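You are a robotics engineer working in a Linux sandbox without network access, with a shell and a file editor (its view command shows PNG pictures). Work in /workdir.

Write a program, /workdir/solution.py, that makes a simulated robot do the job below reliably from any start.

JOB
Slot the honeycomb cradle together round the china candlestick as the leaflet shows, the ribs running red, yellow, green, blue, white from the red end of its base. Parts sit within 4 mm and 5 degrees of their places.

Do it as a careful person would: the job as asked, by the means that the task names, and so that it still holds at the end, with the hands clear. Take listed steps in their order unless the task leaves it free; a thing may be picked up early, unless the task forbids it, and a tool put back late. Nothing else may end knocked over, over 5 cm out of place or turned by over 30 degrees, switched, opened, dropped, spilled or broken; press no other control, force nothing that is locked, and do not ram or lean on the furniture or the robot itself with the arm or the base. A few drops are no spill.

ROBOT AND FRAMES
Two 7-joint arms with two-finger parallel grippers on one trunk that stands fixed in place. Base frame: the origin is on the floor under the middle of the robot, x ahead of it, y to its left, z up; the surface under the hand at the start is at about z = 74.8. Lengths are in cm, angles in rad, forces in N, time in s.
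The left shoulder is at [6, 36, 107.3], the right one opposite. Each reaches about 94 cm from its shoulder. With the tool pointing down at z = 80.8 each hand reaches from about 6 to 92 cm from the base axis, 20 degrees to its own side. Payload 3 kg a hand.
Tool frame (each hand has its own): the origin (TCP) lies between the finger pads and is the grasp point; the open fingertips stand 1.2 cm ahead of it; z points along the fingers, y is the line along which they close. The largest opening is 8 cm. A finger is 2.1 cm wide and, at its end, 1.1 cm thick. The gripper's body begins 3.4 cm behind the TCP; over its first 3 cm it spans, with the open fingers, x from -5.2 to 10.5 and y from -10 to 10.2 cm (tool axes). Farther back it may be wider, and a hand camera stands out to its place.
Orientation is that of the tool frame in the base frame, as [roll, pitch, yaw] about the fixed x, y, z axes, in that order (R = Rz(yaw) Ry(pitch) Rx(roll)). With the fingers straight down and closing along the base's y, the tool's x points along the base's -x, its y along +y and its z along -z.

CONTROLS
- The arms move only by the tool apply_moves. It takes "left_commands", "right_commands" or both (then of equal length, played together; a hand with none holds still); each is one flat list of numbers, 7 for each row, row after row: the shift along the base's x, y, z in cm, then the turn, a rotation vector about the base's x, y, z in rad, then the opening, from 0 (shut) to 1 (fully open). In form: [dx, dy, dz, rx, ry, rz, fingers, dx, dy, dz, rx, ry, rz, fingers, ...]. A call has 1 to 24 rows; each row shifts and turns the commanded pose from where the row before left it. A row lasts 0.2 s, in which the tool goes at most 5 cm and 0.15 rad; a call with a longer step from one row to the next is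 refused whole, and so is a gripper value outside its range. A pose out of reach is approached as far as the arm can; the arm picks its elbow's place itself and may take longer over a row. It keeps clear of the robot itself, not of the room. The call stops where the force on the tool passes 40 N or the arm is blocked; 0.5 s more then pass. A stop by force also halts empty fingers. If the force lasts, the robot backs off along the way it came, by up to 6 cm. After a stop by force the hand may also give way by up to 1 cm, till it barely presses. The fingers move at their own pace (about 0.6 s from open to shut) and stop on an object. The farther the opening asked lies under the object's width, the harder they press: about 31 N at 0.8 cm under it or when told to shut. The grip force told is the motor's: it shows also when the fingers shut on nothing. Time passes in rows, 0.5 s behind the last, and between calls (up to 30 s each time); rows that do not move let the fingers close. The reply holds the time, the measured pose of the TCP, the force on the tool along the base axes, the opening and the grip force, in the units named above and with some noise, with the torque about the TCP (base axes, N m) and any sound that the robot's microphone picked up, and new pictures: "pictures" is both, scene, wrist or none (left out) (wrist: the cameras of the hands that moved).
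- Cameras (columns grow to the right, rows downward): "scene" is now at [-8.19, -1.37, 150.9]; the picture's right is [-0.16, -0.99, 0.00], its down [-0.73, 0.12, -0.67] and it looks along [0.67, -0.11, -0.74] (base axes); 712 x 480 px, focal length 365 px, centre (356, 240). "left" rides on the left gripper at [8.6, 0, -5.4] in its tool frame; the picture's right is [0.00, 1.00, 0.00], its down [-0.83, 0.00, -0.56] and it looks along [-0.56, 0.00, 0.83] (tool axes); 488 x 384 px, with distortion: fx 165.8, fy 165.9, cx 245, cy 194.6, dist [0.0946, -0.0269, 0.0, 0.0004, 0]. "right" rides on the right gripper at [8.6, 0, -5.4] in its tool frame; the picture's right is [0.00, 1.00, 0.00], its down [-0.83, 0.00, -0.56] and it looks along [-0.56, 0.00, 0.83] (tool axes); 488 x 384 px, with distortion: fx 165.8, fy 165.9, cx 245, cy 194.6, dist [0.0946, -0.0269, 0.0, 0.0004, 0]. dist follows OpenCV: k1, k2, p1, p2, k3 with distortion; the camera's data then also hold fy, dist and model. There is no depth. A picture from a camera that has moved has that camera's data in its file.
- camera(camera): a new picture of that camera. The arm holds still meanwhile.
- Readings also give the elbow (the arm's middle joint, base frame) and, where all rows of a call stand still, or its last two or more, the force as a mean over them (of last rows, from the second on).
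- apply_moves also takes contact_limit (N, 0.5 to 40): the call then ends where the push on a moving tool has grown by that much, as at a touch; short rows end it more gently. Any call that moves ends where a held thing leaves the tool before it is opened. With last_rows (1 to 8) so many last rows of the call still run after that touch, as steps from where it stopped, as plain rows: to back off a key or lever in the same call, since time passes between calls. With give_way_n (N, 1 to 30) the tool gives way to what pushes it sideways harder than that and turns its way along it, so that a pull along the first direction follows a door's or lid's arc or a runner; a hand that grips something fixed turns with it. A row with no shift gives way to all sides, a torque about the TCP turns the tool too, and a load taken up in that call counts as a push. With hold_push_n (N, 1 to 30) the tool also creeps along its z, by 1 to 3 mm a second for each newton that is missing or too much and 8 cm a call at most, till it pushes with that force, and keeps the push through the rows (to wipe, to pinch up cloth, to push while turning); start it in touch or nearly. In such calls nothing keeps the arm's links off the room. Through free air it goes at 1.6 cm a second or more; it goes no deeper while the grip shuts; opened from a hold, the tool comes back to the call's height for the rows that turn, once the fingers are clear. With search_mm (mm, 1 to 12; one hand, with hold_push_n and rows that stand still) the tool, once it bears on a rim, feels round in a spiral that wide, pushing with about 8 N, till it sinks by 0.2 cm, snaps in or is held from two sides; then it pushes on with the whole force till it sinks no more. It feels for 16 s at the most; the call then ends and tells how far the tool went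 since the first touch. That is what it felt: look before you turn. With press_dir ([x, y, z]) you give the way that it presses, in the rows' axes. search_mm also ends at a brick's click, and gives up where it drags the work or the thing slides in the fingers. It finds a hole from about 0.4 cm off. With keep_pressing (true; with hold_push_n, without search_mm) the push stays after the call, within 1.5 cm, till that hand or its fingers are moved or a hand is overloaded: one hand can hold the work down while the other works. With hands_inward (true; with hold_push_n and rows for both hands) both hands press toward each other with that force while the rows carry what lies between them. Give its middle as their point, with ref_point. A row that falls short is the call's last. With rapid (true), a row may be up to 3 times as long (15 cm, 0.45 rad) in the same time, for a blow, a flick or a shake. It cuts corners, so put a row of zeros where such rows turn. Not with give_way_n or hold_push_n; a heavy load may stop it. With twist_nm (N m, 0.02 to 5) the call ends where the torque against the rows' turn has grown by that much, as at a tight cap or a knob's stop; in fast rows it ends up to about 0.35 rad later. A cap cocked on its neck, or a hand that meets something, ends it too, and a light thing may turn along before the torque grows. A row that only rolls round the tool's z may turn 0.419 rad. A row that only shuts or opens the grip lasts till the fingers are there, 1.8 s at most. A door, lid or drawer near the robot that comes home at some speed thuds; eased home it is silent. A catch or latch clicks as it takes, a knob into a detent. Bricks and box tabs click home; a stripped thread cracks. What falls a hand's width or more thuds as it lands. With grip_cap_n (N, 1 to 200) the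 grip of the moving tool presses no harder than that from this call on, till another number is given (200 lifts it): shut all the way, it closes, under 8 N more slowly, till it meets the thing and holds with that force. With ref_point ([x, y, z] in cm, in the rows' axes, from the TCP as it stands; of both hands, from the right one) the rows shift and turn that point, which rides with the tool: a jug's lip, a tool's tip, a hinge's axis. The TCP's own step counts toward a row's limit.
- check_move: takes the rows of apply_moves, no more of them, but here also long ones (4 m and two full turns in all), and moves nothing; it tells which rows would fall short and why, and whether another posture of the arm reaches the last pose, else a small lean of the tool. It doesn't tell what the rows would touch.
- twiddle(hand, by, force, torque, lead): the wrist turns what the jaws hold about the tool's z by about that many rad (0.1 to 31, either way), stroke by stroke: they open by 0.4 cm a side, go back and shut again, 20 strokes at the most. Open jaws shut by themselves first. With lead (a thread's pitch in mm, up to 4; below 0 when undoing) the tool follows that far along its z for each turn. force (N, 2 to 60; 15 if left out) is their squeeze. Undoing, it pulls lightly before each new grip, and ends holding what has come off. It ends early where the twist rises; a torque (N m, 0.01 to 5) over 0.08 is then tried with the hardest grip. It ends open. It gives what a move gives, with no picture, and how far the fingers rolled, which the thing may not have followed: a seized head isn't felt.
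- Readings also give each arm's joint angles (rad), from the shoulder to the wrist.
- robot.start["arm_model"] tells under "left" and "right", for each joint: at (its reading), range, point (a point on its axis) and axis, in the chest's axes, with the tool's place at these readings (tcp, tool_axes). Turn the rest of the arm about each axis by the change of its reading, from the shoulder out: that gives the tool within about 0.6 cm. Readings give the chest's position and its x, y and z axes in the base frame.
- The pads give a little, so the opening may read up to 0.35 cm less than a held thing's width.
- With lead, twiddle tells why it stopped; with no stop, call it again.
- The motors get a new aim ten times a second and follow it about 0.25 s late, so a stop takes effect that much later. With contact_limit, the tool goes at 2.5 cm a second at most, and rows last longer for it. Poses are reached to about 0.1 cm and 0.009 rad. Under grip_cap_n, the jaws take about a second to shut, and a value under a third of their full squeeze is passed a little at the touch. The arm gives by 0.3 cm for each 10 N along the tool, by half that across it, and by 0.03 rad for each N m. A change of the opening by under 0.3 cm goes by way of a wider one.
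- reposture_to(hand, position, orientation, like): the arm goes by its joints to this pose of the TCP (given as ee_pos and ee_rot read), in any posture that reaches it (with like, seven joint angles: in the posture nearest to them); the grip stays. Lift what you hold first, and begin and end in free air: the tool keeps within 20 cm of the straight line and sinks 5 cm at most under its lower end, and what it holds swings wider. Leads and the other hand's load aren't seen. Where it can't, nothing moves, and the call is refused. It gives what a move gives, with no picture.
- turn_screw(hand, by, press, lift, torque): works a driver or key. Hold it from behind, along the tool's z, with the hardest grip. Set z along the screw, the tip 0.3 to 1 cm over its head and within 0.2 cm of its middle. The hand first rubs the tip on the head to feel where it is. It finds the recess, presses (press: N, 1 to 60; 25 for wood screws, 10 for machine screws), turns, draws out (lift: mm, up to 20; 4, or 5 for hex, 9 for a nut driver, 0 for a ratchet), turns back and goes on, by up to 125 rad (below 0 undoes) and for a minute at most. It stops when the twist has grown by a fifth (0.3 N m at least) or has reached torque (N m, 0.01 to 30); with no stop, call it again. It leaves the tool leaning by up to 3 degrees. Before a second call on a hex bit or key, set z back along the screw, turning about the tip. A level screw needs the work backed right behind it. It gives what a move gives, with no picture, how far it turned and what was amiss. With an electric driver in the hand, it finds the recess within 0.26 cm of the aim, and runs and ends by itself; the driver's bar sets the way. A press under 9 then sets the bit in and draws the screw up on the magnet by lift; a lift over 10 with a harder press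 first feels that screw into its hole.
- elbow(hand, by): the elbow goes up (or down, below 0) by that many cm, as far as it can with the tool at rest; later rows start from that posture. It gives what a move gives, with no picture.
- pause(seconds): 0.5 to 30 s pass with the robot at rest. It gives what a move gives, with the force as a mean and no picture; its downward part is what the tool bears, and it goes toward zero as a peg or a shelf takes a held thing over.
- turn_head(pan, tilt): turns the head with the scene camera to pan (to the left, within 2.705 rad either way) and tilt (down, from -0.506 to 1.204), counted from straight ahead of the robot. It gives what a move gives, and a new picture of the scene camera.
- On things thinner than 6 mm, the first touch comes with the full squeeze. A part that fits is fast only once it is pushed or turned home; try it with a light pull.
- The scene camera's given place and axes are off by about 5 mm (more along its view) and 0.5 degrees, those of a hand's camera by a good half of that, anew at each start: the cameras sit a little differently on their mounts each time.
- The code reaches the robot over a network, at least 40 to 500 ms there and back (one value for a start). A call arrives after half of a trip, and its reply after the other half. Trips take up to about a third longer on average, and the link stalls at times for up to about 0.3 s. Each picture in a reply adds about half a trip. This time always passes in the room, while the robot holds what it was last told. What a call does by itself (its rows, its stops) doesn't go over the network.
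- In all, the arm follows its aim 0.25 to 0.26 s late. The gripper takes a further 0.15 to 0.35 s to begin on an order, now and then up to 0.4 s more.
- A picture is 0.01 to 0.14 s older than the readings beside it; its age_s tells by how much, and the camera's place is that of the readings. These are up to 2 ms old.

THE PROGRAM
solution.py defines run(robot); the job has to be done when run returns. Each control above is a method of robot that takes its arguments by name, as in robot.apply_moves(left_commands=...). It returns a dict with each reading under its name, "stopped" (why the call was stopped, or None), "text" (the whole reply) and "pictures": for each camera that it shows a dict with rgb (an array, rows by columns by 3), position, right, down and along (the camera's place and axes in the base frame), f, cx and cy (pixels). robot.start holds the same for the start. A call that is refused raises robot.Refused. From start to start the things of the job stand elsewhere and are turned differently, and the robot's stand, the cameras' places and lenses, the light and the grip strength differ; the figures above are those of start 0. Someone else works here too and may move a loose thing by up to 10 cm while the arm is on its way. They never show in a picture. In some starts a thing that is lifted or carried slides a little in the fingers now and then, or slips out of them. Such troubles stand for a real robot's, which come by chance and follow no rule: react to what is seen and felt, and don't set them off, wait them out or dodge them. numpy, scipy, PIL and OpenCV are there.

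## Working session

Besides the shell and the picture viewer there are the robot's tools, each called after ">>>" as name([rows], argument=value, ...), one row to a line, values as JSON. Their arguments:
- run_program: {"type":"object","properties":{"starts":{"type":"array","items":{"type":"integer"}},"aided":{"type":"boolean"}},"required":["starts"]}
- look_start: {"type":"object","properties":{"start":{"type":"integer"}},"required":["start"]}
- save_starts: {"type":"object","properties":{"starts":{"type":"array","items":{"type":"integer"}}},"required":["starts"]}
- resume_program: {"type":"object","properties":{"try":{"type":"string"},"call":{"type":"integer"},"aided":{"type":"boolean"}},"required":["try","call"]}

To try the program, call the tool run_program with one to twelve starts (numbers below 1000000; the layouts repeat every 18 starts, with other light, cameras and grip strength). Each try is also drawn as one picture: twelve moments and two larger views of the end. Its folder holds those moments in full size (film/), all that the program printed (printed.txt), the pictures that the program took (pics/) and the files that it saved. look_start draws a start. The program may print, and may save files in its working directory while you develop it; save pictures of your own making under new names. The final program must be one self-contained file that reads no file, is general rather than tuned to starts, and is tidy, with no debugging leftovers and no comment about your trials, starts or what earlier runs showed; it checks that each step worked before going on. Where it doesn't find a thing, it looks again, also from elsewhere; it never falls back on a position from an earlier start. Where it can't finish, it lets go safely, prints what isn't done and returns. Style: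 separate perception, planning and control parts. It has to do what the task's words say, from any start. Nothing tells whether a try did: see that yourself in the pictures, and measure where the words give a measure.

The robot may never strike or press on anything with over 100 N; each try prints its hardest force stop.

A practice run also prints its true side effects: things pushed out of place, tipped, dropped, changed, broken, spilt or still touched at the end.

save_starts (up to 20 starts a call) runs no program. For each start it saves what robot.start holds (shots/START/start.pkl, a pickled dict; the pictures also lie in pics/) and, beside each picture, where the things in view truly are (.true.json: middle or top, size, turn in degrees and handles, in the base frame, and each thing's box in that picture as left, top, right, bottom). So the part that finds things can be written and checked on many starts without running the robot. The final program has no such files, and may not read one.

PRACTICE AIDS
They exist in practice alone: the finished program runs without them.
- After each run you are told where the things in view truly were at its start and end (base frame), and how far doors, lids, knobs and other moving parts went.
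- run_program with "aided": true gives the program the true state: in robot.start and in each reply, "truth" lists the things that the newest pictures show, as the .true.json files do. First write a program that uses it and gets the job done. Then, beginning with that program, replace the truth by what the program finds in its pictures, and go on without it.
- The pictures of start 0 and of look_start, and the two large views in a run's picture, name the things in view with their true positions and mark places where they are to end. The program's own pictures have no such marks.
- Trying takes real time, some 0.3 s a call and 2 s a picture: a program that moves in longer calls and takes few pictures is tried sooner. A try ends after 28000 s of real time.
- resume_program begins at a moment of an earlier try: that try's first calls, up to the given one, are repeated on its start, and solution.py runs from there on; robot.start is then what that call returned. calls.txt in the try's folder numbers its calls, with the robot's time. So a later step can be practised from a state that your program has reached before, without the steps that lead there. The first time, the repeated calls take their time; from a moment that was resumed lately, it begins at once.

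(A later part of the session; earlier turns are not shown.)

```bash
cd /workdir; sed -n 420,500p src/c_perception.py; cat src/d_plan.py
```

```text
        scored = sorted(((fit(guess, views, known), guess) for guess in guesses), key=lambda pair: -pair[0])
        for score, guess in scored:
            part = next((part for part in alike if part.pose is None and part.kind == guess.kind), None)
            if DEBUG: DEBUG.append((guess, score))
            if part and score > SURE and gap(guess.solid(), np.vstack([p.solid() for p in bench.placed()])) > -0.3:
                part.pose = guess.pose


def sort_ribs(bench, views):
    """Tells lower from upper ribs by their cut-outs.  In doubt, a rib is taken to be like those next to it."""
    ribs = [part for part in bench.placed() if part.colour]

    def lowerness(rib):
        trials = [Part(kind, rib.colour, raised(rib.pose, BOARD[rib.kind][1] - BOARD[kind][1])) for kind in ("lower", "upper")]
        return np.subtract(*(evidence(trial, best_views(rib, views), bench.placed(rib))[0] for trial in trials))

    own = {rib: lowerness(rib) for rib in ribs}
    votes = {rib: own[rib] + 0.3 * sum(own[other] for other in ribs if other is not rib
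                                       and np.linalg.norm(other.pose[:3, 3] - rib.pose[:3, 3]) < 8) for rib in ribs}
    if DEBUG: print('lowerness', np.round(sorted(own.values())))
    for colour in COLOURS:
        lower, upper = (part for part in bench.parts if part.colour == colour)
        if votes.get(lower, 0) < votes.get(upper, 0):
            lower.pose, upper.pose = (raised(rib.pose, lift) if rib in ribs else None
                                      for rib, lift in ((upper, 0.2), (lower, -0.2)))


def likely_leaflet(bench):
    """A box round all the room behind the base in which the leaflet's board may stand."""
    return boxes(shift(*bench.spot(17, 0, BENCH_LEVEL)) @ turn("y", 29), (0, 12, -44, 18, 0, LEAFLET[1]))


def find_leaflet(cloud, bench):
    """A box round the leaflet's board, which is the steep plane that most features lie in, or None."""
    cloud = cloud[(np.abs(cloud - bench.spot(28, 0, 13)) < (24, 50, 14)).all(1)]
    for part in bench.placed():
        local = apply(inverse(part.pose), cloud)
        cloud = cloud[((local < part.shape.bounds[0] - 1) | (local > part.shape.bounds[1] + 1)).any(1)]
    if len(cloud) < 40:
        return None
    corners = cloud[np.random.default_rng(0).integers(len(cloud), size=(600, 3))]
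    normals = unit(np.cross(corners[:, 1] - corners[:, 0], corners[:, 2] - corners[:, 0]))
    inliers = np.abs(cloud @ normals.T - (corners[:, 0] * normals).sum(1)) < 0.5
    inliers &= (np.abs(normals[:, 2]) < 0.7) & (np.abs(normals[:, 0]) > 0.4)
    points = cloud[inliers[:, inliers.sum(0).argmax()]]
    if len(points) < 40:
        return None
    normal = np.linalg.svd(points - points.mean(0), full_matrices=False)[2][2]
    normal *= np.sign(normal[0])
    sideways = unit(np.cross((0, 0, 1), normal))
    upward = np.cross(normal, sideways)
    foot = points.mean(0) - upward * (points[:, 2].mean() - bench.level - BENCH_LEVEL) / upward[2]
    right, left = np.percentile((points - foot) @ sideways, (1, 99))
    unseen = max(LEAFLET[0] - (left - right) - 2.0, 3.0)
    if DEBUG: print(len(points), len(cloud), 'foot', foot, 'normal', normal, 'span', left - right, 'ends', foot + sideways * left, foot + sideways * right)
    return boxes(make_pose(foot, np.transpose([normal, sideways, upward])),
                 (-0.2, 3.0, right - unseen, left + unseen, 0, LEAFLET[1]))


def read_bench(bench, views):
    """Finds the parts in both hands' views, and fits the parts and the cameras' mounts to each other."""
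    everything = [view for hand in HANDS for view in views[hand]]

    def find(*kinds):
        find_parts(bench, everything, bench.area, [p for p in bench.parts if p.kind in kinds and p.pose is None])

    def fit_all():
        adjust([[part] for part in bench.placed()], everything, [], (0.5, 0.5, 0.4, 0.01, 0.005, 0.03), views.values())

    settle(bench.base, everything, [], (1.5, 1.5, 0.3, 0.0, 0.0, 0.05))
    find("stick", "lower", "upper")
    fit_all()
    sort_ribs(bench, everything)
    fit_all()
    find("wall")
    find("rail")
    fit_all()
# ======================================================================================================
# Planning
# ======================================================================================================

SHOULDER = {hand: np.array([6.0, 36.0 * side, 107.3]) for hand, side in SIDE.items()}
UPPER_ARM, FOREARM = 32.7, 39.3
ARM_FOLDED, ARM_LENGTH = 22.5, 71.3  # shoulder to wrist, a little inside what the elbow allows
HAND_BODY = [(-2.0, 2.0, -8.4, 7.0, -3.4, -2.3), (-3.1, 3.1, -8.4, 7.0, -3.4, -2.7),
             (-3.5, 3.5, -10.2, 10.2, -4.0, -3.35), (-4.5, 4.5, -10.2, 10.2, -12.6, -4.0),
             (-5.3, -4.0, -3.0, 3.0, -9.0, -4.4), (6.5, 10.5, -2.3, 2.3, -9.0, -4.5),
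             (0.0, 9.0, -2.3, 2.3, -13.0, -6.8), (-5.0, 5.0, -5.0, 5.0, -28.0, -12.6)]
SLACK = 0.8  # how much wider than a part the fingers stand when they pass over it


def wrist_centre(hand, tool):
    root = tool[:3, 3] - 20.7 * tool[:3, 2]
    inward = SHOULDER[hand] - root
    return root + 8.8 * unit(inward - tool[:3, 2] * (inward @ tool[:3, 2]))


def stretch(hand, tool):
    return np.linalg.norm(wrist_centre(hand, tool) - SHOULDER[hand])


def bend(hand, tool):
    """How far the fingers point below the forearm, in rad.  Near zero the wrist flips over."""
    reach = wrist_centre(hand, tool) - SHOULDER[hand]
    length, ahead = np.linalg.norm(reach), unit(reach)
    up = unit((0, 0, 1) - ahead * ahead[2])
    dip = 0.21 + np.arccos(np.clip((FOREARM ** 2 + length ** 2 - UPPER_ARM ** 2) / (2 * FOREARM * length), -1, 1))
    return np.arctan2(-tool[:3, 2] @ up, tool[:3, 2] @ ahead) - dip


def easy_yaw(hand, tool):
    """The turn about the vertical at which the last joint stands in the middle of its range."""
    return heading(tool[:3, 3] - SHOULDER[hand]) - 45 * SIDE[hand]


def split_yaw(hand, tool):
    """The tool's turn about the vertical, counted the way the wrist takes to it, and the tilt that remains."""
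    x, y, z, w = Rotation.from_matrix(tool[:3, :3] @ DOWN[:3, :3].T).as_quat()
    middle = easy_yaw(hand, tool)
    yaw = middle + (2 * np.degrees(np.arctan2(z, w)) - middle + 180) % 360 - 180
    return yaw, rotvec((turn("z", -yaw) @ tool @ DOWN.T)[:3, :3])


def upright(hand, tool):
    return shift(*tool[:3, 3]) @ turn("z", split_yaw(hand, tool)[0]) @ DOWN


def reachable(hand, tool):
    return (ARM_FOLDED < stretch(hand, tool) < ARM_LENGTH and bend(hand, tool) > -0.8
            and abs(split_yaw(hand, tool)[0] - easy_yaw(hand, tool)) < 158)


def pulled_in(hand, tool, spare=1.0):
    """The pose drawn toward the shoulder till the arm has some length to spare."""
    for _ in range(60):
        if stretch(hand, tool) < ARM_LENGTH - spare:
            break
        tool = shift(*0.7 * unit(SHOULDER[hand][:2] - tool[:2, 3])) @ tool
    return tool


def between(hand, start, end, step=4.5, step_degrees=8.0):
    """Poses from start to end along a straight line, turning the way that the wrist allows."""
    (yaw_a, tilt_a), (yaw_b, tilt_b) = split_yaw(hand, start), split_yaw(hand, end)
    angle = np.hypot(yaw_b - yaw_a, np.degrees(np.linalg.norm(tilt_b - tilt_a)))
    count = int(max(1, np.ceil(np.linalg.norm(end[:3, 3] - start[:3, 3]) / step), np.ceil(angle / step_degrees)))
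    return [make_pose(start[:3, 3] + t * (end[:3, 3] - start[:3, 3]),
                      turn("z", yaw_a + t * (yaw_b - yaw_a))[:3, :3] @ matrix(tilt_a + t * (tilt_b - tilt_a))
                      @ DOWN[:3, :3]) for t in np.arange(1, count + 1) / count]


def follow(hand, start, waypoints, step=4.5, step_degrees=8.0):
    return [pose for a, b in zip([start, *waypoints], waypoints) for pose in between(hand, a, b, step, step_degrees)]


def finger_boxes(tool, opening):
    inner = opening / 2
    return boxes(tool, [(-wide, wide, *sorted((side * inner, side * (inner + thick))), back, front)
                        for side in (1, -1)
                        for wide, thick, back, front in ((1.1, 1.1, -0.4, 1.2), (1.2, 2.1, -3.4, -0.39))])


def hand_boxes(hand, tool, opening):
    wrist = boxes(shift(*wrist_centre(hand, tool)), (-6.5, 6.5, -6.5, 6.5, -6, 6))
    return np.vstack([finger_boxes(tool, opening), boxes(tool, HAND_BODY), wrist])


def route(hand, start, end, bench, opening, load=None, grasp=None):
    """Waypoints up from start, across and down to end that keep the hand and its load clear, or None."""
    obstacles = bench.obstacles(without=load)

    def swept(poses):
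        sags = [turn("y", sag) @ inverse(grasp) for sag in (-load.sag, load.sag)] if load else []
        held = [load.solid(pose @ sag) for pose in poses for sag in sags]
        return np.vstack([hand_boxes(hand, pose, opening) for pose in poses] + held)

    def lifted(pose, height):
        return raised(pose, max(0.0, height - pose[2, 3]))

    least_bend = min(0.2, bend(hand, start) - 0.05, bend(hand, end) - 0.05)
    hubs = [None] + [bench.spot(ahead, left * SIDE[hand], 0) for ahead, left in ((-2, 12), (-12, 20), (4, 0), (8, 20))]
    for rise, hub, straighten in itertools.product((8, 11, 14, 17, 20, 23, 27), hubs, (False, True)):
        first, last = lifted(start, bench.level + rise), lifted(end, bench.level + rise)
        middle = [upright(hand, pose) if straighten else pose.copy() for pose in (first, last)]
        for pose in middle if hub is not None else ():
            pose[:3, 3] = *hub[:2], max(first[2, 3], last[2, 3])
        waypoints = [first, *middle, last] if straighten or hub is not None else [first, last]
        poses = follow(hand, first, waypoints[1:], 3.0, 12.0)
        if not all(ARM_FOLDED < stretch(hand, pose) < ARM_LENGTH + 0.5 and bend(hand, pose) > least_bend
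                   for pose in poses):
            continue
        room, things = obstacles[:3], np.vstack([obstacles[3:], bench.blanket(4.0)])
        if (gap(swept(poses), room) > min(1.5, gap(swept([first, last]), room) - 0.1)
                and gap(swept(poses + [first] * (rise < 20)), things) > 1.5):
            return [*waypoints, end]
    return None


@dataclass
class Transfer:
    """One way to take a part from where it is to a goal."""
    hand: str
    grasp: np.ndarray    # the tool in the part's frame
    source: np.ndarray   # the part when the fingers have shut on it
    goal: np.ndarray     # the part when it is let go
    opening: float
    cost: float
    upward: np.ndarray   # the part's own up before it is touched

    @property
    def pick(self):
        return self.source @ self.grasp

    @property
    def approach(self):
        return shift(*(2.0 + self.opening / 2) * self.upward) @ self.pick

    @property
    def lifted(self):
        return shift(*2.5 * unit(self.source[:3, 2] + (0, 0, 1))) @ self.pick

    @property
    def place(self):
        return self.goal @ self.grasp

    def hover(self, entry):
        return raised(self.place, entry + 1.6)


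def board_grasps(kind):
    """Grasps on a board's upper edge as (tool in the board's frame, cost), from good to poor."""
    half, height = BOARD[kind]
    spots = {"wall": (2.25, 6.75, 11.4), "lower": (4.2, half - 0.25), "upper": (0.0, 4.5, half - 0.25),
             "rail": (0.0, 2.6, 5.5, 8.0, half - 0.6)}[kind]
    for along in sorted({sign * a for a in spots for sign in (1, -1)}):
        outward = np.sign(along)
        for tilt in (0, 10, 22, 28, 35, 50) if abs(along) > 4.3 else (0,):
            for flip, depth in itertools.product((0, 180), (0.8, 0.25, 0.1, -0.1)):
                if depth < 0.25 and tilt == 0:
                    continue
                tool = shift(along, 0, height - depth) @ turn("y", outward * tilt) @ turn("z", flip) @ DOWN
                camera_outside = tilt > 0 and tool[2, 0] < 0
                yield tool, 0.25 * abs(along) + 0.05 * tilt + 1.5 * (0.8 - depth) + 0.6 * camera_outside


def stick_grasps():
    """Grasps across the candlestick's flank: near its balance point, and slim enough to pass between the walls."""
    for flip in (0, 180):
        yield shift(1.3, 0, 0.5) @ turn("z", flip) @ DOWN, 0.0


def transfers(part, goals, bench):
    """All ways to take the part to one of the goals that fit the arms and the room, the best first."""
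    obstacles = bench.obstacles(without=part)
    is_stick = part.kind == "stick"
    in_rack = part.pose[2, 3] > bench.level + (BENCH_LEVEL + RACK_LEVEL) / 2
    leans = (0, 8, 16) if is_stick else (0, 4, 7, 10) if in_rack else (0, 6, 12, 20, 30)
    ends = [(goal @ turn("z", spin) @ turn("x", lean), 0.5 * abs(lean) + 0.01 * k) for k, goal in enumerate(goals)
            for spin in ((0,) if is_stick else (0, 180)) for lean in ((0, 2.5, -2.5) if part.kind == "wall" else (0,))]
    tipped, upward, found = lean_of(part.pose), part.pose[:3, 2], []
    for grasp, grasp_cost in stick_grasps() if is_stick else board_grasps(part.kind):
        if gap(boxes(grasp, HAND_BODY), part.solid(np.eye(4))) < (-0.7 if is_stick else 0.3):
            continue
        for hand in HANDS:
            places = []
            for goal, cost in ends:
                tool = goal @ grasp
                if reachable(hand, tool) and reachable(hand, raised(tool, 10)):
                    clear = 1.0 if is_stick else gap(hand_boxes(hand, tool, part.width + SLACK), obstacles)
                    if clear > 0.05:
                        places.append((goal, cost + pose_cost(hand, tool, clear)))
            for lean in sorted({sign * a for a in leans for sign in (1, -1)}) if places else ():
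                source = part.pose @ turn("x", lean - tipped)
                tool = source @ grasp
                sway = np.sin(np.radians(abs(lean - tipped))) * (grasp[2, 3] + 0.5)
                opening = part.width + SLACK + 2 * sway + 0.8 * is_stick
                if (opening > 8.0 or not reachable(hand, tool)
                        or stretch(hand, source @ shift(z=12) @ grasp) > ARM_LENGTH + 0.3):
                    continue
                passing = [hand_boxes(hand, shift(*up * upward) @ tool, opening) for up in (0, 3, 6, 10)]
                clear = gap(np.vstack(passing + [part.solid(source @ shift(z=2))]), obstacles)
                if clear < 0.05:
                    continue
                cost = grasp_cost + 0.22 * abs(lean - tipped) + pose_cost(hand, tool, clear)
                for goal, place_cost in places:
                    spin = abs(split_yaw(hand, tool)[0] - split_yaw(hand, goal @ grasp)[0])
                    found.append(Transfer(hand, grasp, source, goal, opening, cost + place_cost + 0.006 * spin, upward))
    return sorted(found, key=lambda way: way.cost)


def pose_cost(hand, tool, clear):
    """What counts against a pose: little room, an arm at its limits or across, a wrist straight or wound up."""
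    wound = max(0.0, abs(split_yaw(hand, tool)[0] - easy_yaw(hand, tool)) - 125)
    reach = stretch(hand, tool)
    return (max(0.0, 0.8 - clear) + 0.5 * max(0.0, reach - 69.5, 25.0 - reach) + 0.02 * reach + 0.02 * wound
            + 3 * max(0.0, 0.35 - bend(hand, tool)) + 0.12 * max(0.0, -SIDE[hand] * tool[1, 3] - 10))


def standing_spots(part, bench):
    """Free places for a board: on the bench's front edge, and where a board of its length has left a rack."""
    spots = [shift(*bench.spot(-12.4, 25 * side, BENCH_LEVEL)) @ turn("z", 90) for side in (1, -1)]
    spots += [gone.pose for gone in bench.vacated if gone.shape.bounds[1, 0] == part.shape.bounds[1, 0]]
    return [spot for spot in spots if gap(part.solid(spot), bench.obstacles()[3:]) > 1.2]


def stepping_stones(part, goals, bench):
    """The few free places from which a board is easiest to take on to one of the goals."""
    costs = []
    for spot in standing_spots(part, bench) if part.kind in BOARD else ():
        there = replace(part, pose=spot)
        ways = transfers(there, goals, bench.with_parts([there if p is part else p for p in bench.parts]))
        costs += [(way.cost, spot) for way in ways[:1]]
    return [spot for _, spot in sorted(costs, key=lambda pair: pair[0])[:2]]


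def shut_in(rail, pose, bench):
    """Whether a rail at this pose would be hard for the hands to reach once the rest of the cradle stands."""
    there = replace(rail, pose=pose)
    later = bench.with_parts([there] + [Part(part.kind, part.colour, bench.cradle @ seat) for part in bench.parts
                                        if part.kind != "rail" for seat in seats(part.kind, part.colour)])
    ways = transfers(there, [bench.cradle @ seat for seat in seats("rail")], later)
    return len(ways) < 8 or ways[0].cost > 11


def tamping_strokes(hand, part, point, bench):
    """Strokes of the shut fingers' tips down on to a seated board's rim, those nearest to a point first."""
    obstacles, (half, height), poses = bench.obstacles(without=part), BOARD[part.kind], []
    for grasp, cost in board_grasps(part.kind):
        tip = apply(grasp, [(x, 0, 1.2) for x in np.linspace(-0.9, 0.9, 7)])
        tool = part.pose @ shift(z=height - tip[np.abs(tip[:, 0]) < half, 2].min()) @ grasp
        if reachable(hand, tool) and gap(hand_boxes(hand, tool, 0.0), obstacles) > 0.05:
            poses.append((np.linalg.norm(tool[:3, 3] - point) + cost + pose_cost(hand, tool, 1.0), tool))
    return [(raised(tool, 1.6), raised(tool, -0.4)) for _, tool in sorted(poses, key=lambda pair: pair[0])[:8]]


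def stick_shoves(seat, offset):
    """Strokes of the shut fingers that bring the candlestick's end from this offset back to its place."""
    side = np.sign(offset)
    return [[seat @ shift(side * along, 0, 2.25) @ turn("z", flip) @ DOWN for along in (13.4 + abs(offset), 12.35)]
            for flip in (0, 180)]


def viewpoint(camera, yaw, tilt):
    """The tool pose that puts its camera at a point.  With a tilt of 34 degrees the camera looks straight down."""
    return shift(*camera) @ turn("z", yaw) @ turn("y", tilt) @ DOWN @ shift(-8.6, 0, 5.4)


def viewpoints(hand, point, height, bench, yaw, tilt):
    """Tool poses from which the hand's camera sees a point, those most like the one asked for first."""
    obstacles, found = bench.obstacles(), []
    for more, lean, veer in itertools.product((0, 3, 7), (34, 22, 10, 0), range(-180, 180, 30)):
        back = (height + more) * np.tan(np.radians(max(20.0 - lean, -5.0)))
        camera = point + apply(turn("z", yaw + veer), (-back, 0, height + more))
        camera[1] = np.clip(camera[1], bench.cradle[1, 3] - 36, bench.cradle[1, 3] + 33)
        wanted = viewpoint(camera, yaw + veer, lean)
        tool = pulled_in(hand, wanted)
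        short = np.linalg.norm(tool - wanted)
        if short < 6 + 2 * more and reachable(hand, tool) and bend(hand, tool) > 0.25:
            spin = abs(split_yaw(hand, tool)[0] - yaw)
            found.append((0.3 * more + 0.5 * short + 0.05 * abs(lean - tilt) + 0.012 * spin
                          + pose_cost(hand, tool, 1.0), tool))
    return (tool for _, tool in sorted(found, key=lambda pair: pair[0])
            if gap(hand_boxes(hand, tool, 8.0), obstacles) > 1.6)


def parking(hand, middle):
    """A pose beside the robot that leaves the bench to the other hand and to the head's camera."""
    return shift(37, SIDE[hand] * np.clip(44 + SIDE[hand] * middle, 40, 56), 117) @ DOWN
```

```bash
cd /workdir; cat src/e_control.py src/f_job.py
```

```text
# ======================================================================================================
# Control
# ======================================================================================================

class Arms:
    """Moves the hands between poses and keeps the newest readings."""

    def __init__(self, robot):
        self.robot = robot
        self.state = dict(robot.start)
        self.opening = {hand: 8.0 for hand in HANDS}

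    def pose(self, hand):
        return make_pose(self.state[f"{hand}_ee_pos"],
                         Rotation.from_euler("xyz", self.state[f"{hand}_ee_rot"]).as_matrix())

    def width(self, hand):
        return self.state[f"{hand}_grip_width"]

    def _rows(self, hand, poses):
        """Rows through the poses.  Steps too small for the arm to take are carried over to the next row."""
        rows, at = [], self.pose(hand)
        for pose in poses:
            step, spin = pose[:3, 3] - at[:3, 3], rotvec(pose[:3, :3] @ at[:3, :3].T)
            step *= np.linalg.norm(step) > 0.055
            spin *= np.linalg.norm(spin) > 0.0055
            rows.append([*step, *spin, self.opening[hand] / 8])
            at = make_pose(at[:3, 3] + step, matrix(spin) @ at[:3, :3])
        return rows

    def _still(self, hand, count):
        return [[0.0] * 6 + [self.opening[hand] / 8]] * count

    def _play(self, hand, rows, **options):
        """Runs the rows and tells whether all of them ran."""
        for first in range(0, len(rows), 24):
            commands = [float(value) for row in rows[first:first + 24] for value in row]
            self.state.update(self.robot.apply_moves(**{f"{hand}_commands": commands}, **options))
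            if self.state["stopped"]:
                return False
        return True

    def can_follow(self, hand, waypoints):
        rows = self._rows(hand, follow(hand, self.pose(hand), waypoints, 200.0, 80.0))[:24]
        try:
            reply = self.robot.check_move(**{f"{hand}_commands": [float(v) for row in rows for v in row]})
        except self.robot.Refused:
            return False
        return "fall short" not in reply["text"]

    def move(self, hand, waypoints, step=4.5, opening=None):
        """Goes through free air and tells whether the hand arrived."""
        if opening is not None:
            self.opening[hand] = min(8.0, opening)
        rows = self._rows(hand, follow(hand, self.pose(hand), waypoints, step)) + self._still(hand, 1)
        return self._play(hand, rows) and np.linalg.norm(self.pose(hand)[:3, 3] - waypoints[-1][:3, 3]) < 1.0

    def align(self, hand, goal):
        """Takes out the last millimetre.  A small turn is made as a larger one there and back."""
        for _ in range(2):
            at = self.pose(hand)
            off, spin = goal[:3, 3] - at[:3, 3], rotvec(goal[:3, :3] @ at[:3, :3].T)
            if np.linalg.norm(off[:2]) < 0.06 and abs(off[2]) < 0.15 and np.linalg.norm(spin) < 0.004:
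                return
            detour = [make_pose(at[:3, 3], matrix(-0.007 * unit(spin)) @ at[:3, :3])]
            poses = (detour if 0.003 < np.linalg.norm(spin) < 0.006 else []) + between(hand, at, goal, 1.0)
            self._play(hand, self._rows(hand, poses) + self._still(hand, 2))

    def feel(self, hand, goal, limit, step=0.4):
        """Goes slowly to the goal, slower at the end, or to where something pushes back.  Returns the way left."""
        poses = between(hand, self.pose(hand), goal, step / 2, 4.0)
        self._play(hand, self._rows(hand, poses[1:-4:2] + poses[-4:]), contact_limit=limit)
        return np.linalg.norm(goal[:3, 3] - self.pose(hand)[:3, 3])

    def grip(self, hand, opening):
        self.opening[hand] = min(8.0, opening)
        self._play(hand, self._still(hand, 3))
        return self.width(hand)

    def rise(self, hand, height):
        return self.move(hand, [raised(self.pose(hand), height)], 1.5)

    def untwist(self, hand):
        """Where the arm has wound itself up, takes it to the same pose in a posture like its first."""
        joints, first = self.state[f"{hand}_joint angles"], self.robot.start[f"{hand}_joint angles"]
        if joints[5] < 0.1 or abs(joints[4]) > 1.9 or abs(joints[0] + joints[2]) > 2.0:
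            try:
                self.state.update(self.robot.reposture_to(hand=hand, position=self.state[f"{hand}_ee_pos"],
                                                          orientation=self.state[f"{hand}_ee_rot"], like=first))
            except self.robot.Refused:
                pass

    def turn_head(self, pan, tilt):
        return self.robot.turn_head(pan=pan, tilt=tilt)["pictures"]["scene"]

    def picture(self, camera):
        return self.robot.camera(camera=camera)["pictures"][camera]


# ======================================================================================================
# The job
# ======================================================================================================

# Views of a hand's half of the bench: ahead of the base, outward, the camera's height, the tool's turn and tilt.
# The many different turns are what tells how the camera sits on the hand.
SURVEY = ((-2, 28, 21, 0, 22), (4, 22, 23, 0, 0), (14, 10, 24, 30, 0), (0, 0, 22, 70, 10), (-2, 26, 20, 90, 34),
          (10, 25, 23, 135, 22), (20, 28, 24, 180, 34), (17, 17, 24, 180, 22), (16, 2, 24, 170, 22), (0, 4, 20, 150, 10))


@dataclass
class Touch:
    """How a held part is let down into its seat.  Heights are counted from the seat."""
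    entry: float              # where it first meets the cradle
    past_catches: float       # below this height there is nothing left for it to catch on
    home: float = 0.2         # below this height it is pushed no further
    near_enough: float = 2.4  # below this height it may be let go if it will not come lower
    limits: tuple = (6.0, 8.0, 12.0, 16.0)  # ever firmer pushes, in N
    nudges: tuple = ((0, 0), (0.25, 0), (-0.25, 0), (0, 0.25), (0, -0.25), (0.55, 0), (-0.55, 0), (1, 0), (-1, 0))


TOUCH = {"wall": Touch(1.5, 0.2), "lower": Touch(9.2, 1.4), "upper": Touch(4.2, 2.4), "rail": Touch(2.2, 0.2),
         "stick": Touch(8.0, 1.8, 1.5, 1.8, (5.0, 7.0), tuple((-0.15, y) for y in (0, 0.13, -0.13, 0.26, -0.26))),
         "rack": Touch(1.5, 0.7, 0.5, limits=(5.0, 7.0))}


class Job:
    def __init__(self, robot):
        self.arms = Arms(robot)
        self.bench = None
        self.mounts = {}
        self.parked = set()

    # ---------------------------------------------------------------------------------- getting about

    def travel(self, hand, pose, opening=None, load=None, grasp=None):
        """Takes a hand to a pose by a clear route, and tells whether it got there."""
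        widest = max(self.arms.width(hand), opening or 0.0)
        way = route(hand, self.arms.pose(hand), pose, self.bench, widest, load, grasp)
        if way is None or not self.arms.can_follow(hand, way):
            return False
        self.parked.discard(hand)
        return self.arms.move(hand, way, 4.5 if load is None else 3.0, opening)

    def park(self, hand):
        if hand in self.parked:
            return
        if not self.travel(hand, parking(hand, self.bench.cradle[1, 3]), 8.0):
            self.arms.rise(hand, max(2.0, self.bench.level + 24 - self.arms.pose(hand)[2, 3]))
            self.arms.untwist(hand)
            if not self.travel(hand, parking(hand, self.bench.cradle[1, 3]), 8.0):
                return
        self.arms.untwist(hand)
        self.parked.add(hand)

    def park_both(self):
        for hand in HANDS:
            self.park(hand)

    def go(self, hand, pose, opening=None):
        self.park(OTHER[hand])
        return self.travel(hand, pose, opening)

    # ---------------------------------------------------------------------------------- looking

    def view(self, hand):
        return View(self.arms.picture(hand), self.arms.pose(hand), self.arms.width(hand), self.mounts.get(hand))

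    def look(self, hand, point, height, yaw=None, tilt=34.0):
        """A list with one view of a point, or with none where the hand cannot get there."""
        yaw = split_yaw(hand, self.arms.pose(hand))[0] if yaw is None else yaw
        for _ in range(2):
            for pose in itertools.islice(viewpoints(hand, point, height, self.bench, yaw, tilt), 10):
                if self.go(hand, pose, 8.0):
                    return [self.view(hand)]
            self.park(hand)
        return []

    def look_round(self, hand, ahead=0.0):
        return [view for x, y, height, yaw, tilt in SURVEY for view in
                self.look(hand, self.bench.spot(x + ahead, y * SIDE[hand], 0), height, -yaw * SIDE[hand], tilt)]

    def look_closely(self, hand, part, yaw=None):
        """Views from either side of a part."""
        across = part.pose[:3, 1] * np.sign(part.pose[:3, 1] @ (part.top - SHOULDER[hand]))
        views = self.look(hand, part.top + 4 * across, 14.0, yaw)
        short = min([0.0] + [(view.eye - part.top) @ across - 4 for view in views])
        return views + self.look(hand, part.top + (short - 4) * across, 14.0)

    def survey(self):
        """Finds the base with the head's camera, and then everything else with those on the hands."""
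        for hand in HANDS:
            x, y, z = self.arms.pose(hand)[:3, 3]
            self.arms.move(hand, [shift(min(x, 45), y, max(z, 108)) @ DOWN, parking(hand, 0.0)])
        base = find_base([View(self.arms.picture("scene"))], WORK_AREA)
        for pan, tilt in ((0.0, 0.8), (0.4, 0.9), (-0.4, 0.9), (0.0, 1.1)):
            base = base or find_base([View(self.arms.turn_head(pan, tilt))], WORK_AREA)
        if base is None:
            raise GiveUp("the base is not to be seen")
        self.bench = bench = Bench(base)
        bench.fixtures = [bench.blanket(8.0), likely_leaflet(bench)]
        views, clouds = {hand: self.look_round(hand) for hand in reversed(HANDS)}, []
        for hand in HANDS:
            if len(views[hand]) < 5:
                raise GiveUp(f"the {hand} hand cannot get to look at the bench")
            mount, cloud = calibrate(views[hand])
            clouds.append(cloud)
            for view in views[hand]:
                view.camera = view.tool @ mount
        read_bench(bench, views)
        self.mounts = {hand: inverse(views[hand][0].tool) @ views[hand][0].camera for hand in HANDS}
        leaflet = find_leaflet(np.vstack(clouds), bench)
        bench.fixtures = [likely_leaflet(bench) if leaflet is None else leaflet]

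    def search(self, part):
        """Looks for a part that is not where it was: round that place first, then all over the bench."""
        last, part.pose = part.pose, None
        if last is not None:
            x, y, _ = last[:3, 3]
            hand = "left" if y > self.bench.cradle[1, 3] else "right"
            views = [view for dx, dy in ((-8, -7), (-8, 7), (6, 7), (6, -7), (0, 0))
                     for view in self.look(hand, np.array([x + dx, y + dy, self.bench.level]), 23.0)]
            find_parts(self.bench, views, (x - 26, x + 26, y - 26, y + 26), [part] * (len(views) > 1), remeasure)
        for ahead in (0.0, 7.0):
            if part.pose is None:
                views = [view for hand in HANDS for view in self.look_round(hand, ahead)]
                find_parts(self.bench, views, self.bench.area, [part] * (len(views) > 1), remeasure)
        if part.pose is None:
            raise GiveUp(f"the {part.name} is not to be seen standing on the bench")

    # ---------------------------------------------------------------------------------- handling

    def touch(self, part, plan):
        """How the part is let down at the plan's goal, which lies in the cradle or else lower, in a rack."""
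        return TOUCH[part.kind if plan.goal[2, 3] > self.bench.level - 1.0 else "rack"]

    def choose(self, part, goals):
        """The best transfer that an arm can follow from where it is, or None."""
        ways = transfers(part, goals, self.bench)
        shortlist = [way for hand in HANDS for way in [way for way in ways if way.hand == hand][:20]]
        for plan in sorted(shortlist, key=lambda way: way.cost):
            self.park(OTHER[plan.hand])
            there = route(plan.hand, self.arms.pose(plan.hand), plan.approach, self.bench, 8.0)
            onward = there and self.onward(part, plan)
            if onward and self.arms.can_follow(plan.hand, there + onward):
                return plan
        return None

    def onward(self, part, plan):
        """The waypoints of a transfer from the grasp on, or None."""
        hover = plan.hover(self.touch(part, plan).entry)
        way = route(plan.hand, plan.lifted, hover, self.bench, plan.opening, part, plan.grasp)
        return way and [plan.pick, plan.lifted, *way, plan.place]

    def confirm(self, part, plan):
        """Measures the part afresh and tells whether the plan, adjusted to that, still holds."""
        views = self.look_closely(plan.hand, part, split_yaw(plan.hand, plan.pick)[0])
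        seen = replace(part)
        if not views or remeasure(seen, views, self.bench.placed(part)) < SURE:
            self.search(part)
            return False
        surprise = np.linalg.norm(seen.top - part.top)
        plan.source, part.pose = seen.pose @ inverse(part.pose) @ plan.source, seen.pose
        return surprise < 0.7

    def pick_up(self, part, plan, least_support):
        """Tells whether the part hangs in the fingers.  If not, they are empty and clear."""
        arms, hand = self.arms, plan.hand
        if not self.go(hand, plan.approach, plan.opening):
            self.park(hand)
            return False
        arms.align(hand, plan.approach)
        onward = self.onward(part, plan)
        if not (onward and arms.can_follow(hand, onward)
                and support_near(part, self.view(hand), self.bench.placed(part)) > least_support):
            arms.rise(hand, 5.0)
            self.park(hand)
            return False
        if arms.feel(hand, plan.pick, 5.0, 0.5) < 0.5:
            arms.grip(hand, 0.0)
            if self.holds(hand, part) and any(arms.feel(hand, plan.lifted, limit, 0.6) < 0.8 for limit in (12.0, 20.0)):
                if self.holds(hand, part):
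                    return True
            else:
                arms.feel(hand, plan.pick, 6.0)
        arms.grip(hand, plan.opening)
        arms.rise(hand, 6.0)
        return False

    def holds(self, hand, part):
        return 0.7 < self.arms.width(hand) / part.width < 1.25

    def lower(self, hand, part, plan):
        """Lets the held part down to its goal, trying a little to the sides where it catches.  Tells if it is down."""
        arms, touch, heights = self.arms, self.touch(part, plan), {}

        def press(nudge):
            target = shift(*plan.goal[:3, :2] @ nudge) @ plan.place
            if heights:
                arms.feel(hand, raised(arms.pose(hand), 0.7), 15.0)
                arms.feel(hand, raised(target, arms.pose(hand)[2, 3] - target[2, 3]), 4.0)
            for limit in touch.limits:
                arms.feel(hand, raised(target, -0.3), limit)
                heights[nudge] = arms.pose(hand)[2, 3] - target[2, 3]
                if heights[nudge] < touch.home:
                    break
            return heights[nudge]

        if any(press(nudge) < touch.past_catches for nudge in touch.nudges):
            return True
        return press(min(heights, key=lambda nudge: heights[nudge] + np.hypot(*nudge))) < touch.near_enough

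    def let_go(self, hand, part):
        self.arms.grip(hand, self.arms.width(hand) + (0.45 if part.kind == "stick" else SLACK + 0.1))
        self.arms.rise(hand, TOUCH[part.kind].entry + 2.5)

    def set_down(self, part, plan):
        """Takes the held part to its goal and tells whether it is down there."""
        hand, hover = plan.hand, plan.hover(self.touch(part, plan).entry)
        if not (self.travel(hand, hover, None, part, plan.grasp) and self.holds(hand, part)):
            return False
        self.arms.align(hand, hover)
        if self.lower(hand, part, plan) and self.holds(hand, part):
            self.let_go(hand, part)
            return True
        self.arms.feel(hand, hover, 20.0, 0.6)
        return False

    def deliver(self, part, plan):
        """Tells whether the held part was left at its goal.  If not, it has been put back, or lost and found."""
        if self.set_down(part, plan):
            return True
        for goal in (levelled(plan.source), plan.source):
            if self.holds(plan.hand, part) and self.set_down(part, replace(plan, goal=goal)):
                return False
        if self.holds(plan.hand, part):
            raise GiveUp(f"the {part.name} can neither be set in nor be put back")
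        part.pose = self.arms.pose(plan.hand) @ inverse(plan.grasp)
        self.let_go(plan.hand, part)
        self.search(part)
        return False

    def transfer(self, part, goals):
        """Takes a part to one of the goals, by way of another place if need be.  Returns the plan that did it."""
        for attempt in range(8):
            if part.pose is None:
                self.search(part)
            targets, plan = goals, self.choose(part, goals)
            if plan is None:
                self.park_both()
                plan = self.choose(part, goals)
            if plan is None:
                targets = stepping_stones(part, goals, self.bench)
                plan = self.choose(part, targets)
            if plan is None:
                raise GiveUp(f"no hand can get at the {part.name}")
            if (self.confirm(part, plan) and self.pick_up(part, plan, 0.5 * SURE / (1 + attempt))
                    and self.deliver(part, plan)):
                self.bench.vacated.append(replace(part, pose=levelled(part.pose)))
                part.pose = min(targets, key=lambda goal: np.linalg.norm(goal[:3, 3] - plan.goal[:3, 3]))
                if targets is goals:
                    return plan
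        raise GiveUp(f"the {part.name} could not be moved")

    # ---------------------------------------------------------------------------------- putting right

    def reach_down(self, hand, poses, opening):
        """Comes down to the first of the poses that the hand can get to, and returns its number or None."""
        for number, pose in enumerate(poses):
            if reachable(hand, pose) and self.go(hand, raised(pose, 5.0), opening):
                self.arms.align(hand, raised(pose, 5.0))
                if self.arms.feel(hand, pose, 4.0, 0.6) < 0.4:
                    return number
                self.arms.rise(hand, 6.0)
        return None

    def push(self, hand, strokes, limit):
        """Makes one of the strokes, each a start and an end, with the fingers shut."""
        number = self.reach_down(hand, [start for start, _ in strokes], 0.0)
        if number is not None:
            start, end = strokes[number]
            self.arms.feel(hand, end, limit, 0.2)
            self.arms.move(hand, [start], 1.0)
            self.arms.rise(hand, 6.0)

    def reseat(self, part, plan, error):
        """Grips a board as it stands, lifts it free of what it has caught on and lets it down again."""
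        arms, hand = self.arms, plan.hand
        pick = part.pose @ error @ inverse(part.pose) @ plan.place
        if self.reach_down(hand, [pick], part.width + SLACK + 0.2) is not None:
            arms.grip(hand, 0.0)
            arms.feel(hand, raised(pick, 0.8), 15.0)
            arms.feel(hand, raised(plan.place, displacements(part, error)[:, 2].max() + 0.8), 8.0)
            self.lower(hand, part, plan)
            self.let_go(hand, part)

    def correct(self, part, plan, error, attempt):
        """Shoves the candlestick along, presses down a board that only stands a little high, or sets it in again."""
        moves = displacements(part, error)
        if part.kind == "stick":
            self.push(plan.hand, stick_shoves(part.pose, error[0, 3]), 7.0)
        elif np.abs(moves[0, :2]).max() < 0.4 and moves[:, 2].max() < 0.8 and attempt % 2 == 0:
            high_end = apply(part.pose, part.shape.bounds[moves[1:, 2].argmax()] * (1, 0, 0))
            self.push(plan.hand, tamping_strokes(plan.hand, part, high_end, self.bench), 16.0)
        else:
            self.reseat(part, plan, error)

    # ---------------------------------------------------------------------------------- the leaflet's steps

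    def free_rails(self):
        """Stands a rail elsewhere if the growing cradle would shut it in."""
        for rail in [part for part in self.bench.parts if part.kind == "rail" and part.pose is not None]:
            if shut_in(rail, rail.pose, self.bench):
                spots = [spot for spot in standing_spots(rail, self.bench) if not shut_in(rail, spot, self.bench)]
                if spots:
                    hand = self.transfer(rail, spots).hand
                    if remeasure(rail, self.look_closely(hand, rail), self.bench.placed(rail)) < SURE:
                        self.search(rail)

    def inspect(self, hand, part):
        """A part's pose in its seat's frame, or None if neither hand's camera shows it there."""
        for watcher in (hand, OTHER[hand]):
            error = seat_error(part, self.look_closely(watcher, part), self.bench.placed(part))
            if error is not None:
                return error
        return None

    def fit(self, part):
        """Sets a part into the cradle and makes sure that it sits there."""
        taken = [other.pose for other in self.bench.parts if other.seated and other.kind == part.kind]
        places = [self.bench.cradle @ seat for seat in seats(part.kind, part.colour)]
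        places = [place for place in places if not any(np.allclose(place, pose) for pose in taken)]
        plan = None
        for attempt in range(7):
            plan = plan or self.transfer(part, sorted(places, key=lambda place: -place[0, 3]))
            error = self.inspect(plan.hand, part)
            if error is None:
                plan = None
                self.search(part)
            elif sits_well(part, error, 0.05 * min(attempt, 3)):
                part.seated = True
                return
            else:
                self.correct(part, plan, error, attempt)
        raise GiveUp(f"the {part.name} does not sit in its place")

    def assemble(self):
        self.survey()
        self.free_rails()
        for kind in ("wall", "lower", "stick", "upper", "rail"):
            parts = [part for part in self.bench.parts if part.kind == kind]
            if kind in ("wall", "rail"):
                parts.sort(key=lambda part: np.inf if part.pose is None else part.pose[0, 3])
            for part in parts:
                self.fit(part)

    def finish(self):
        """Sets down whatever a hand still holds, and takes both hands away."""
        for hand in HANDS if self.bench else ():
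            if self.arms.opening[hand] == 0 and self.arms.width(hand) > 0.5:
                self.arms.feel(hand, raised(self.arms.pose(hand), -25.0), 4.0, 0.6)
                self.arms.grip(hand, self.arms.width(hand) + SLACK)
                self.arms.rise(hand, 12.0)
            self.park(hand)


def run(robot):
    job = Job(robot)
    try:
        job.assemble()
        print("The cradle stands round the candlestick.")
    except (GiveUp, robot.Refused) as trouble:
        parts = job.bench.parts if job.bench else []
        print(f"Stopped: {trouble}.  Not in place:", ", ".join(p.name for p in parts if not p.seated) or "all parts")
    job.finish()
```

```bash
cd /workdir; cat dev/mkdev.sh dev/mk.sh dev/recorder.py dev/inject.py dev/trace.py dev/t_survey.py dev/final.py dev/logshow.py dev/hist.py; cat dev/util.py; du -sh runs; df -h /workdir | tail -1
```

```text
#!/bin/sh
cd /workdir; dev/mk.sh src/a_head.py src/b_kit.py src/c_perception.py src/d_plan.py src/e_control.py src/f_job.py dev/recorder.py dev/inject.py dev/trace.py
#!/bin/sh
cd /workdir; for f in "$@"; do cat $f; echo; echo; done > solution.py; python3 -c "import solution"


# ---------------------------------------------------------------- development recorder
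import pickle, sys
class Recorder:
    def __init__(s, robot):
        s.r = robot; s.Refused = robot.Refused; s.log = []; s.tag = ''; s.start = robot.start
        s.truth = robot.start.get('truth'); s.n = 0; s.known = []; s.keep('start', {}, robot.start); s.last = {}
    def keep(s, name, args, o):
        e = {k: v for k, v in o.items() if k != 'pictures'}
        e['pictures'] = {c: dict(p, rgb=cv2.imencode('.png', p['rgb'])[1]) for c, p in (o.get('pictures') or {}).items()}
        if o.get('truth') is not None: 
            s.truth = o['truth']; s.known = o['truth'] + [t for t in s.known if not any(u['name'] == t['name'] and np.linalg.norm(np.subtract(u['centre'], t['centre'])) < 1 for u in o['truth'])]
        s.log.append(dict(call=name, args=args, tag=s.tag, reply=e))
    def __getattr__(s, name):
        def call(**args):
            s.n += 1
            try: o = getattr(s.r, name)(**args)
            except s.Refused as e:
                print('   REFUSED', name, e); raise
            s.keep(name, args, o)
            if name == 'apply_moves':
                h = 'left' if 'left_commands' in args else 'right'
                extra = [l for l in o['text'].split('\n') if not l.startswith(('left', 'right', 'time', 'chest', 'head'))]
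                print(f"  #{s.n} {o['time_s']:.1f} {h[0]} {s.tag} n{len(args[h+'_commands'])//7}", o[h+'_ee_pos'], 'F', o.get(h+'_mean force', o[h+'_ft_force']), o[h+'_ft_torque'], 'w', o[h+'_grip_width'], o[h+'_gripper_force'], 'q', np.round(o[h+'_joint angles'], 1), ' '.join(extra)[:200])
            if name == 'reposture_to': print('   REPOSTURE', args['hand'], o[args['hand']+'_joint angles'])
            if name == 'check_move' and 'fall short' in o['text']: print('   check', o['text'][:160].replace('\n', ' '))
            return o
        return call
    def save(s):
        pickle.dump(s.log, open('log.pkl', 'wb'))
INJECTION=''
# ---------------------------------------------------------------- development trace
import time as _time
DEBUG = type('Sink', (), {'append': lambda s, x: None})()
KIND={'wall':'wall','lower':'lower','upper':'upper','rail':'rail','candlestick':'stick','cradle base':'base'}
def kind_of(t):
    for k,v in KIND.items():
        if k in t['name']: return v,(t['name'].split('-')[0] if 'taped' in t['name'] else '')
def _report(rec, word, part, pose=None):
    pose = part.pose if pose is None else pose
    L=[t for t in rec.truth or [] if kind_of(t)==(part.kind,part.colour)]
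    if pose is None or not L: return print('  ', word, part.name, 'no pose' if pose is None else pose[:3, 3])
    c=apply(pose,[0,0,BOARD[part.kind][1]/2 if part.kind in BOARD else 0]); t=min(L,key=lambda t:np.linalg.norm(t['centre']-c)); d=t['centre']-c
    print('  ',word,part.name,'true off',d,'yaw',t['yaw'],round(heading(pose[:3,0]),1),'tilt',t.get('tilt'),'!!!' if np.linalg.norm(d)>0.3 else '')
INJECT={}
exec(INJECTION)
_plain_run = run
def run(robot):
    np.set_printoptions(suppress=True,linewidth=200,precision=2,legacy='1.25')
    rec=Recorder(robot); out=sys.stdout; sys.stdout=open('dev.txt','w',buffering=1); notes=[]
    def wrap(name, after=None, tag=True):
        f=getattr(Job,name)
        def g(self,*a,**k):
            old=rec.tag; rec.job=self
            if tag: rec.tag=name
            if name in('fit','search','correct','reseat'): print('=====',name,[x.name for x in a if isinstance(x,Part)])
            if name in('search','correct','reseat'): notes.append((name,[x.name for x in a if isinstance(x,Part)][0]))
            try: r=f(self,*a,**k)
            finally: rec.tag=old
            if after: after(self,r,*a)
            if name in('pick_up','deliver','confirm','lower') and not r: print('   FAILED',name); notes.append((name,[x.name for x in a if isinstance(x,Part)][0]))
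            return r
        setattr(Job,name,g)
    def plan(s,p,part,goals,*a):
        if p is None: return print('   NO PLAN')
        h=p.hand; G=p.grasp
        print('   plan',h,'at',G[:3,3],'z',G[:3,2],'yaw',round(split_yaw(h,p.pick)[0]),round(split_yaw(h,p.place)[0]),'lean',np.degrees(p.source[:2,2]),np.degrees(p.goal[:2,2]),'cost',round(p.cost,1),'stretch',round(stretch(h,p.pick),1),round(stretch(h,p.place),1),'bend',round(bend(h,p.pick),2),round(bend(h,p.place),2))
    def surveyed(s,r):
        rec.truth=rec.known
        for p in [s.bench.base]+s.bench.parts: _report(rec,'survey',p)
        print('   mounts',[s.mounts[h][:3,3] for h in HANDS])
    for n in('park','search','lower','correct','free_rails','let_go','look_closely','reseat'): wrap(n)
    wrap('survey',surveyed); wrap('choose',plan,False); wrap('confirm',lambda s,r,part,g:_report(rec,'prepared',part)); wrap('pick_up'); wrap('deliver')
    wrap('fit',lambda s,r,part:_report(rec,'RESULT',part))
    cases=[]; plain_view=Job.view
    def view(self,hand):
        v=plain_view(self,hand); v.index=len(rec.log)-1; v.hand=hand; return v
    Job.view=view
    pp=lambda p:(p.kind,p.colour,p.pose.copy())
    vv=lambda vs:[(v.index,v.hand,v.camera.copy(),v.tool.copy()) for v in vs]
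    G=globals(); f1,f2,f3=seat_error,support_near,remeasure
    def g1(part,views,others): cases.append(('seat',pp(part),vv(views),[pp(o) for o in others])); return f1(part,views,others)
    def g2(part,view,others): cases.append(('still',pp(part),vv([view]),[pp(o) for o in others])); return f2(part,view,others)
    def g3(part,views,others):
        if rec.tag=='confirm': cases.append(('settle',pp(part),vv(views),[pp(o) for o in others]))
        return f3(part,views,others)
    G.update(seat_error=g1,support_near=g2,remeasure=g3)
    f4=Job.lower
    def g4(self,hand,part,plan):
        rec.tag='held'; v=self.view(hand); held=replace(part,pose=v.tool@inverse(plan.grasp)); rec.tag='deliver'
        cases.append(('held',pp(held),vv([v]),[pp(o) for o in self.bench.placed(part)])); _report(rec,'held',held)
        if part.name in INJECT and np.linalg.norm(plan.goal[:2,3]-self.bench.cradle[:2,3])<10:
            off,nudging=INJECT.pop(part.name); print('   INJECT',off,nudging); plan=replace(plan,goal=plan.goal@shift(*off)); old=TOUCH[part.kind]
            self.arms.align(hand,plan.hover(old.entry))
            if not nudging: TOUCH[part.kind]=replace(old,nudges=old.nudges[:1])
            try: return f4(self,hand,part,plan)
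            finally: TOUCH[part.kind]=old
        return f4(self,hand,part,plan)
    Job.lower=g4
    try: _plain_run(rec)
    finally:
        rec.save(); pickle.dump(cases,open('cases.pkl','wb')); sys.stdout.close(); sys.stdout=out
        print(notes,[l[:200] for l in open('dev.txt') if l.startswith(('Stopped','The cradle'))],rec.n,'calls',round(_time.process_time()),'s cpu')
"""python3 dev/t_survey.py run... : replays the survey's perception"""
import sys,time; sys.path.insert(0,'/workdir/dev')
from util import *
import os
def survey_views(run):
    R=records(run); VV={h:[S.View(r['pic'],r['tool'],r['width']) for r in R if r['cam']==h and r['tag']=='survey'] for h in S.HANDS}
    f=f'/workdir/runs/{run}/mounts.pkl'
    if not os.path.exists(f): pickle.dump({h:S.calibrate(VV[h])[0] for h in VV},open(f,'wb'))
    M=pickle.load(open(f,'rb'))
    for h in VV:
        for v in VV[h]: v.camera=v.tool@M[h]
    return R,VV
if __name__=='__main__':
  for run in sys.argv[1:]:
    R,VV=survey_views(run); n=max(k for k,r in enumerate(R) if r['tag']=='survey')+1
    P=truth_parts(R,n); t=time.time()
    base=S.find_base([S.View([r for r in R if r['cam']=='scene' and r['tag']=='survey'][0]['pic'])],S.WORK_AREA)
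    B=S.Bench(base); S.DEBUG=D=[None]; S.read_bench(B,VV); o=f'{run} %.0fs\n'%(time.time()-t)
    for p in B.parts:
        T=[q for q in P if (q.kind,q.colour)==(p.kind,p.colour)]
        if p.pose is None:
            o+=f' {p.name} MISSING;'
            for d in D[1:]:
                if d[0].colour==p.colour: print('  guess',d[0].name,d[0].pose[:3,3],round(S.heading(d[0].pose[:3,0])),round(d[1],2))
            print('  truth',[q.pose[:3,3] for q in T]); continue
        e=min(np.linalg.norm(q.pose[:3,3]-p.pose[:3,3]) for q in T)
        mine=[d[1] for d in D[1:] if d[0].colour==p.colour and np.linalg.norm(d[0].pose-p.pose)<=.7]
        o+=f" {p.kind[0]}{p.colour[:1]} {e:.2f}{'!!' if e>.45 else ''} {100*max(mine+[0]):.0f};"
    print(o); S.DEBUG=None
"""python3 dev/final.py 011 : errors of the last seen true poses against the base's true pose"""
import sys,glob,pickle,numpy as np
np.set_printoptions(suppress=True,precision=2,linewidth=220)
COL=('red','yellow','green','blue','white')
for d in sorted(glob.glob(f'/workdir/runs/{sys.argv[1]}_*')):
    try: L=pickle.load(open(d+'/log.pkl','rb'))
    except Exception: continue
    last={}
    for e in L:
        T=e['reply'].get('truth') or []
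        for n in {t['name'] for t in T}:
            new=[t for t in T if t['name']==n]
            if len(new)>=len(last.get(n,[])): last[n]=new
    if not last: continue
    base=[v for k,v in last.items() if 'cradle base' in k][0][0]; b=np.array(base['centre']); out=[]
    for n,ts in last.items():
        for t in ts:
            c=np.array(t['centre'])-(b[0],b[1],76.3)
            if 'wall' in n and 'side' in n: g=(5*np.sign(c[0]),0,4.6)
            elif 'rail' in n and 'rack' not in n: g=(2.8*np.sign(c[0]),0,9.8)
            elif 'taped' in n: g=(0,9-4.5*COL.index(n.split('-')[0]),2.5 if 'lower' in n else 7.6)
            elif 'candlestick' in n and 'rest' not in n: g=(0,0,5)
            else: continue
            if 'rack' in n: continue
            out.append((np.linalg.norm(c-g),n,c-g,t.get('tilt')))
    out.sort(key=lambda o:-o[0])
    print(d.split('/')[-1],'base',b[:2],base['yaw'],' | '.join(f'{n[:14]} {e} t{t}' for _,n,e,t in out[:3]))
"""python3 dev/logshow.py run out scale cols tags|indices...   (tag or tag:n or tag:a-b)"""
import sys,pickle,cv2,numpy as np
def pictures(run):
    L=pickle.load(open(f'runs/{run}/log.pkl','rb')); out=[]
    for i,e in enumerate(L):
        for c,p in e['reply']['pictures'].items(): out.append((i,e['tag'],c,p))
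    return out
def sheet(ims,out,scale,cols):
    H=max(i.shape[0] for i in ims);W=max(i.shape[1] for i in ims)
    ims=[cv2.copyMakeBorder(i,0,H-i.shape[0],0,W-i.shape[1],0) for i in ims]
    while len(ims)%cols: ims.append(np.zeros_like(ims[0]))
    im=np.vstack([np.hstack(ims[r:r+cols]) for r in range(0,len(ims),cols)])
    cv2.imwrite(out,cv2.resize(im,None,fx=scale,fy=scale,interpolation=cv2.INTER_CUBIC if scale>1 else cv2.INTER_AREA)[...,::-1])
if __name__=='__main__':
    run,out,scale,cols=sys.argv[1:5]; P=pictures(run); sel=[]
    for a in sys.argv[5:]:
        if a.isdigit(): sel+=[p for p in P if p[0]==int(a)]; continue
        t,_,r=a.partition(':'); Q=[p for p in P if p[1]==t]
        if r: lo,_,hi=r.partition('-'); Q=Q[int(lo):int(hi or lo)+1]
        sel+=Q
    ims=[]
    for i,t,c,p in sel:
        im=cv2.imdecode(p['rgb'],1); cv2.putText(im,f'{i} {t} {c}',(4,14),0,0.45,(255,255,0),1); ims.append(im)
    sheet(ims,'v/'+out+'.png',float(scale),int(cols))
import sys,pickle
L=pickle.load(open(f'/workdir/runs/{sys.argv[1]}/log.pkl','rb')); last=None
for i,e in enumerate(L):
    T=[t for t in e['reply'].get('truth') or [] if sys.argv[2] in t['name']]
    s=sorted((tuple(round(x,1) for x in t['centre']),t['yaw'],t.get('tilt')) for t in T)
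    if s and s!=last and (len(sys.argv)<4 or int(sys.argv[3])<=i<=int(sys.argv[4])): print(i,e['tag'],s); last=s
from data import *
S=build()
KIND={'wall':'wall','lower':'lower','upper':'upper','rail':'rail','candlestick':'stick','cradle base':'base'}
def kind_of(t):
    for k,v in KIND.items():
        if k in t['name']: return v,(t['name'].split('-')[0] if 'taped' in t['name'] else '')
def truth_pose(t):
    c=t['centre']
    if 'cand' in t['name'] or 'base' in t['name']: return S.shift(*c)@S.turn('z',-90)
    return S.shift(c[0],c[1],c[2]-t['size'][2]/2)@S.turn('z',t['yaw'])
def truth_parts(R,upto=None,since=0):
    """truth of all things as of record number upto (positions persist when unseen)"""
    known=[]
    for r in R[since:upto]:
        for key in {kind_of(t) for t in r['truth'] or [] if kind_of(t)}:
            new=[S.Part(*key,truth_pose(t)) for t in r['truth'] if kind_of(t)==key]
            old=[p for p in known if (p.kind,p.colour)==key]; n=2 if key[0] in('wall','rail') else 1
            old.sort(key=lambda p:-min(np.linalg.norm(p.pose[:3,3]-q.pose[:3,3]) for q in new))
            known=[p for p in known if (p.kind,p.colour)!=key]+new+old[:n-len(new)]
    return known
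def overlay(view,parts,others=(),scale=3):
    im=cv2.resize(np.clip(view.image*1.15,0,255).astype(np.uint8),None,fx=scale,fy=scale,interpolation=cv2.INTER_CUBIC)
    sc=S.EdgeScan(parts,[view],others,1)
    for u,v in view.pixels(sc.points)[0]: cv2.circle(im,(int((u+.5)*scale),int((v+.5)*scale)),1,(0,255,255),-1)
    return im
1.7G	runs
/dev/vda        252G  3.2G   79G   4% /
```

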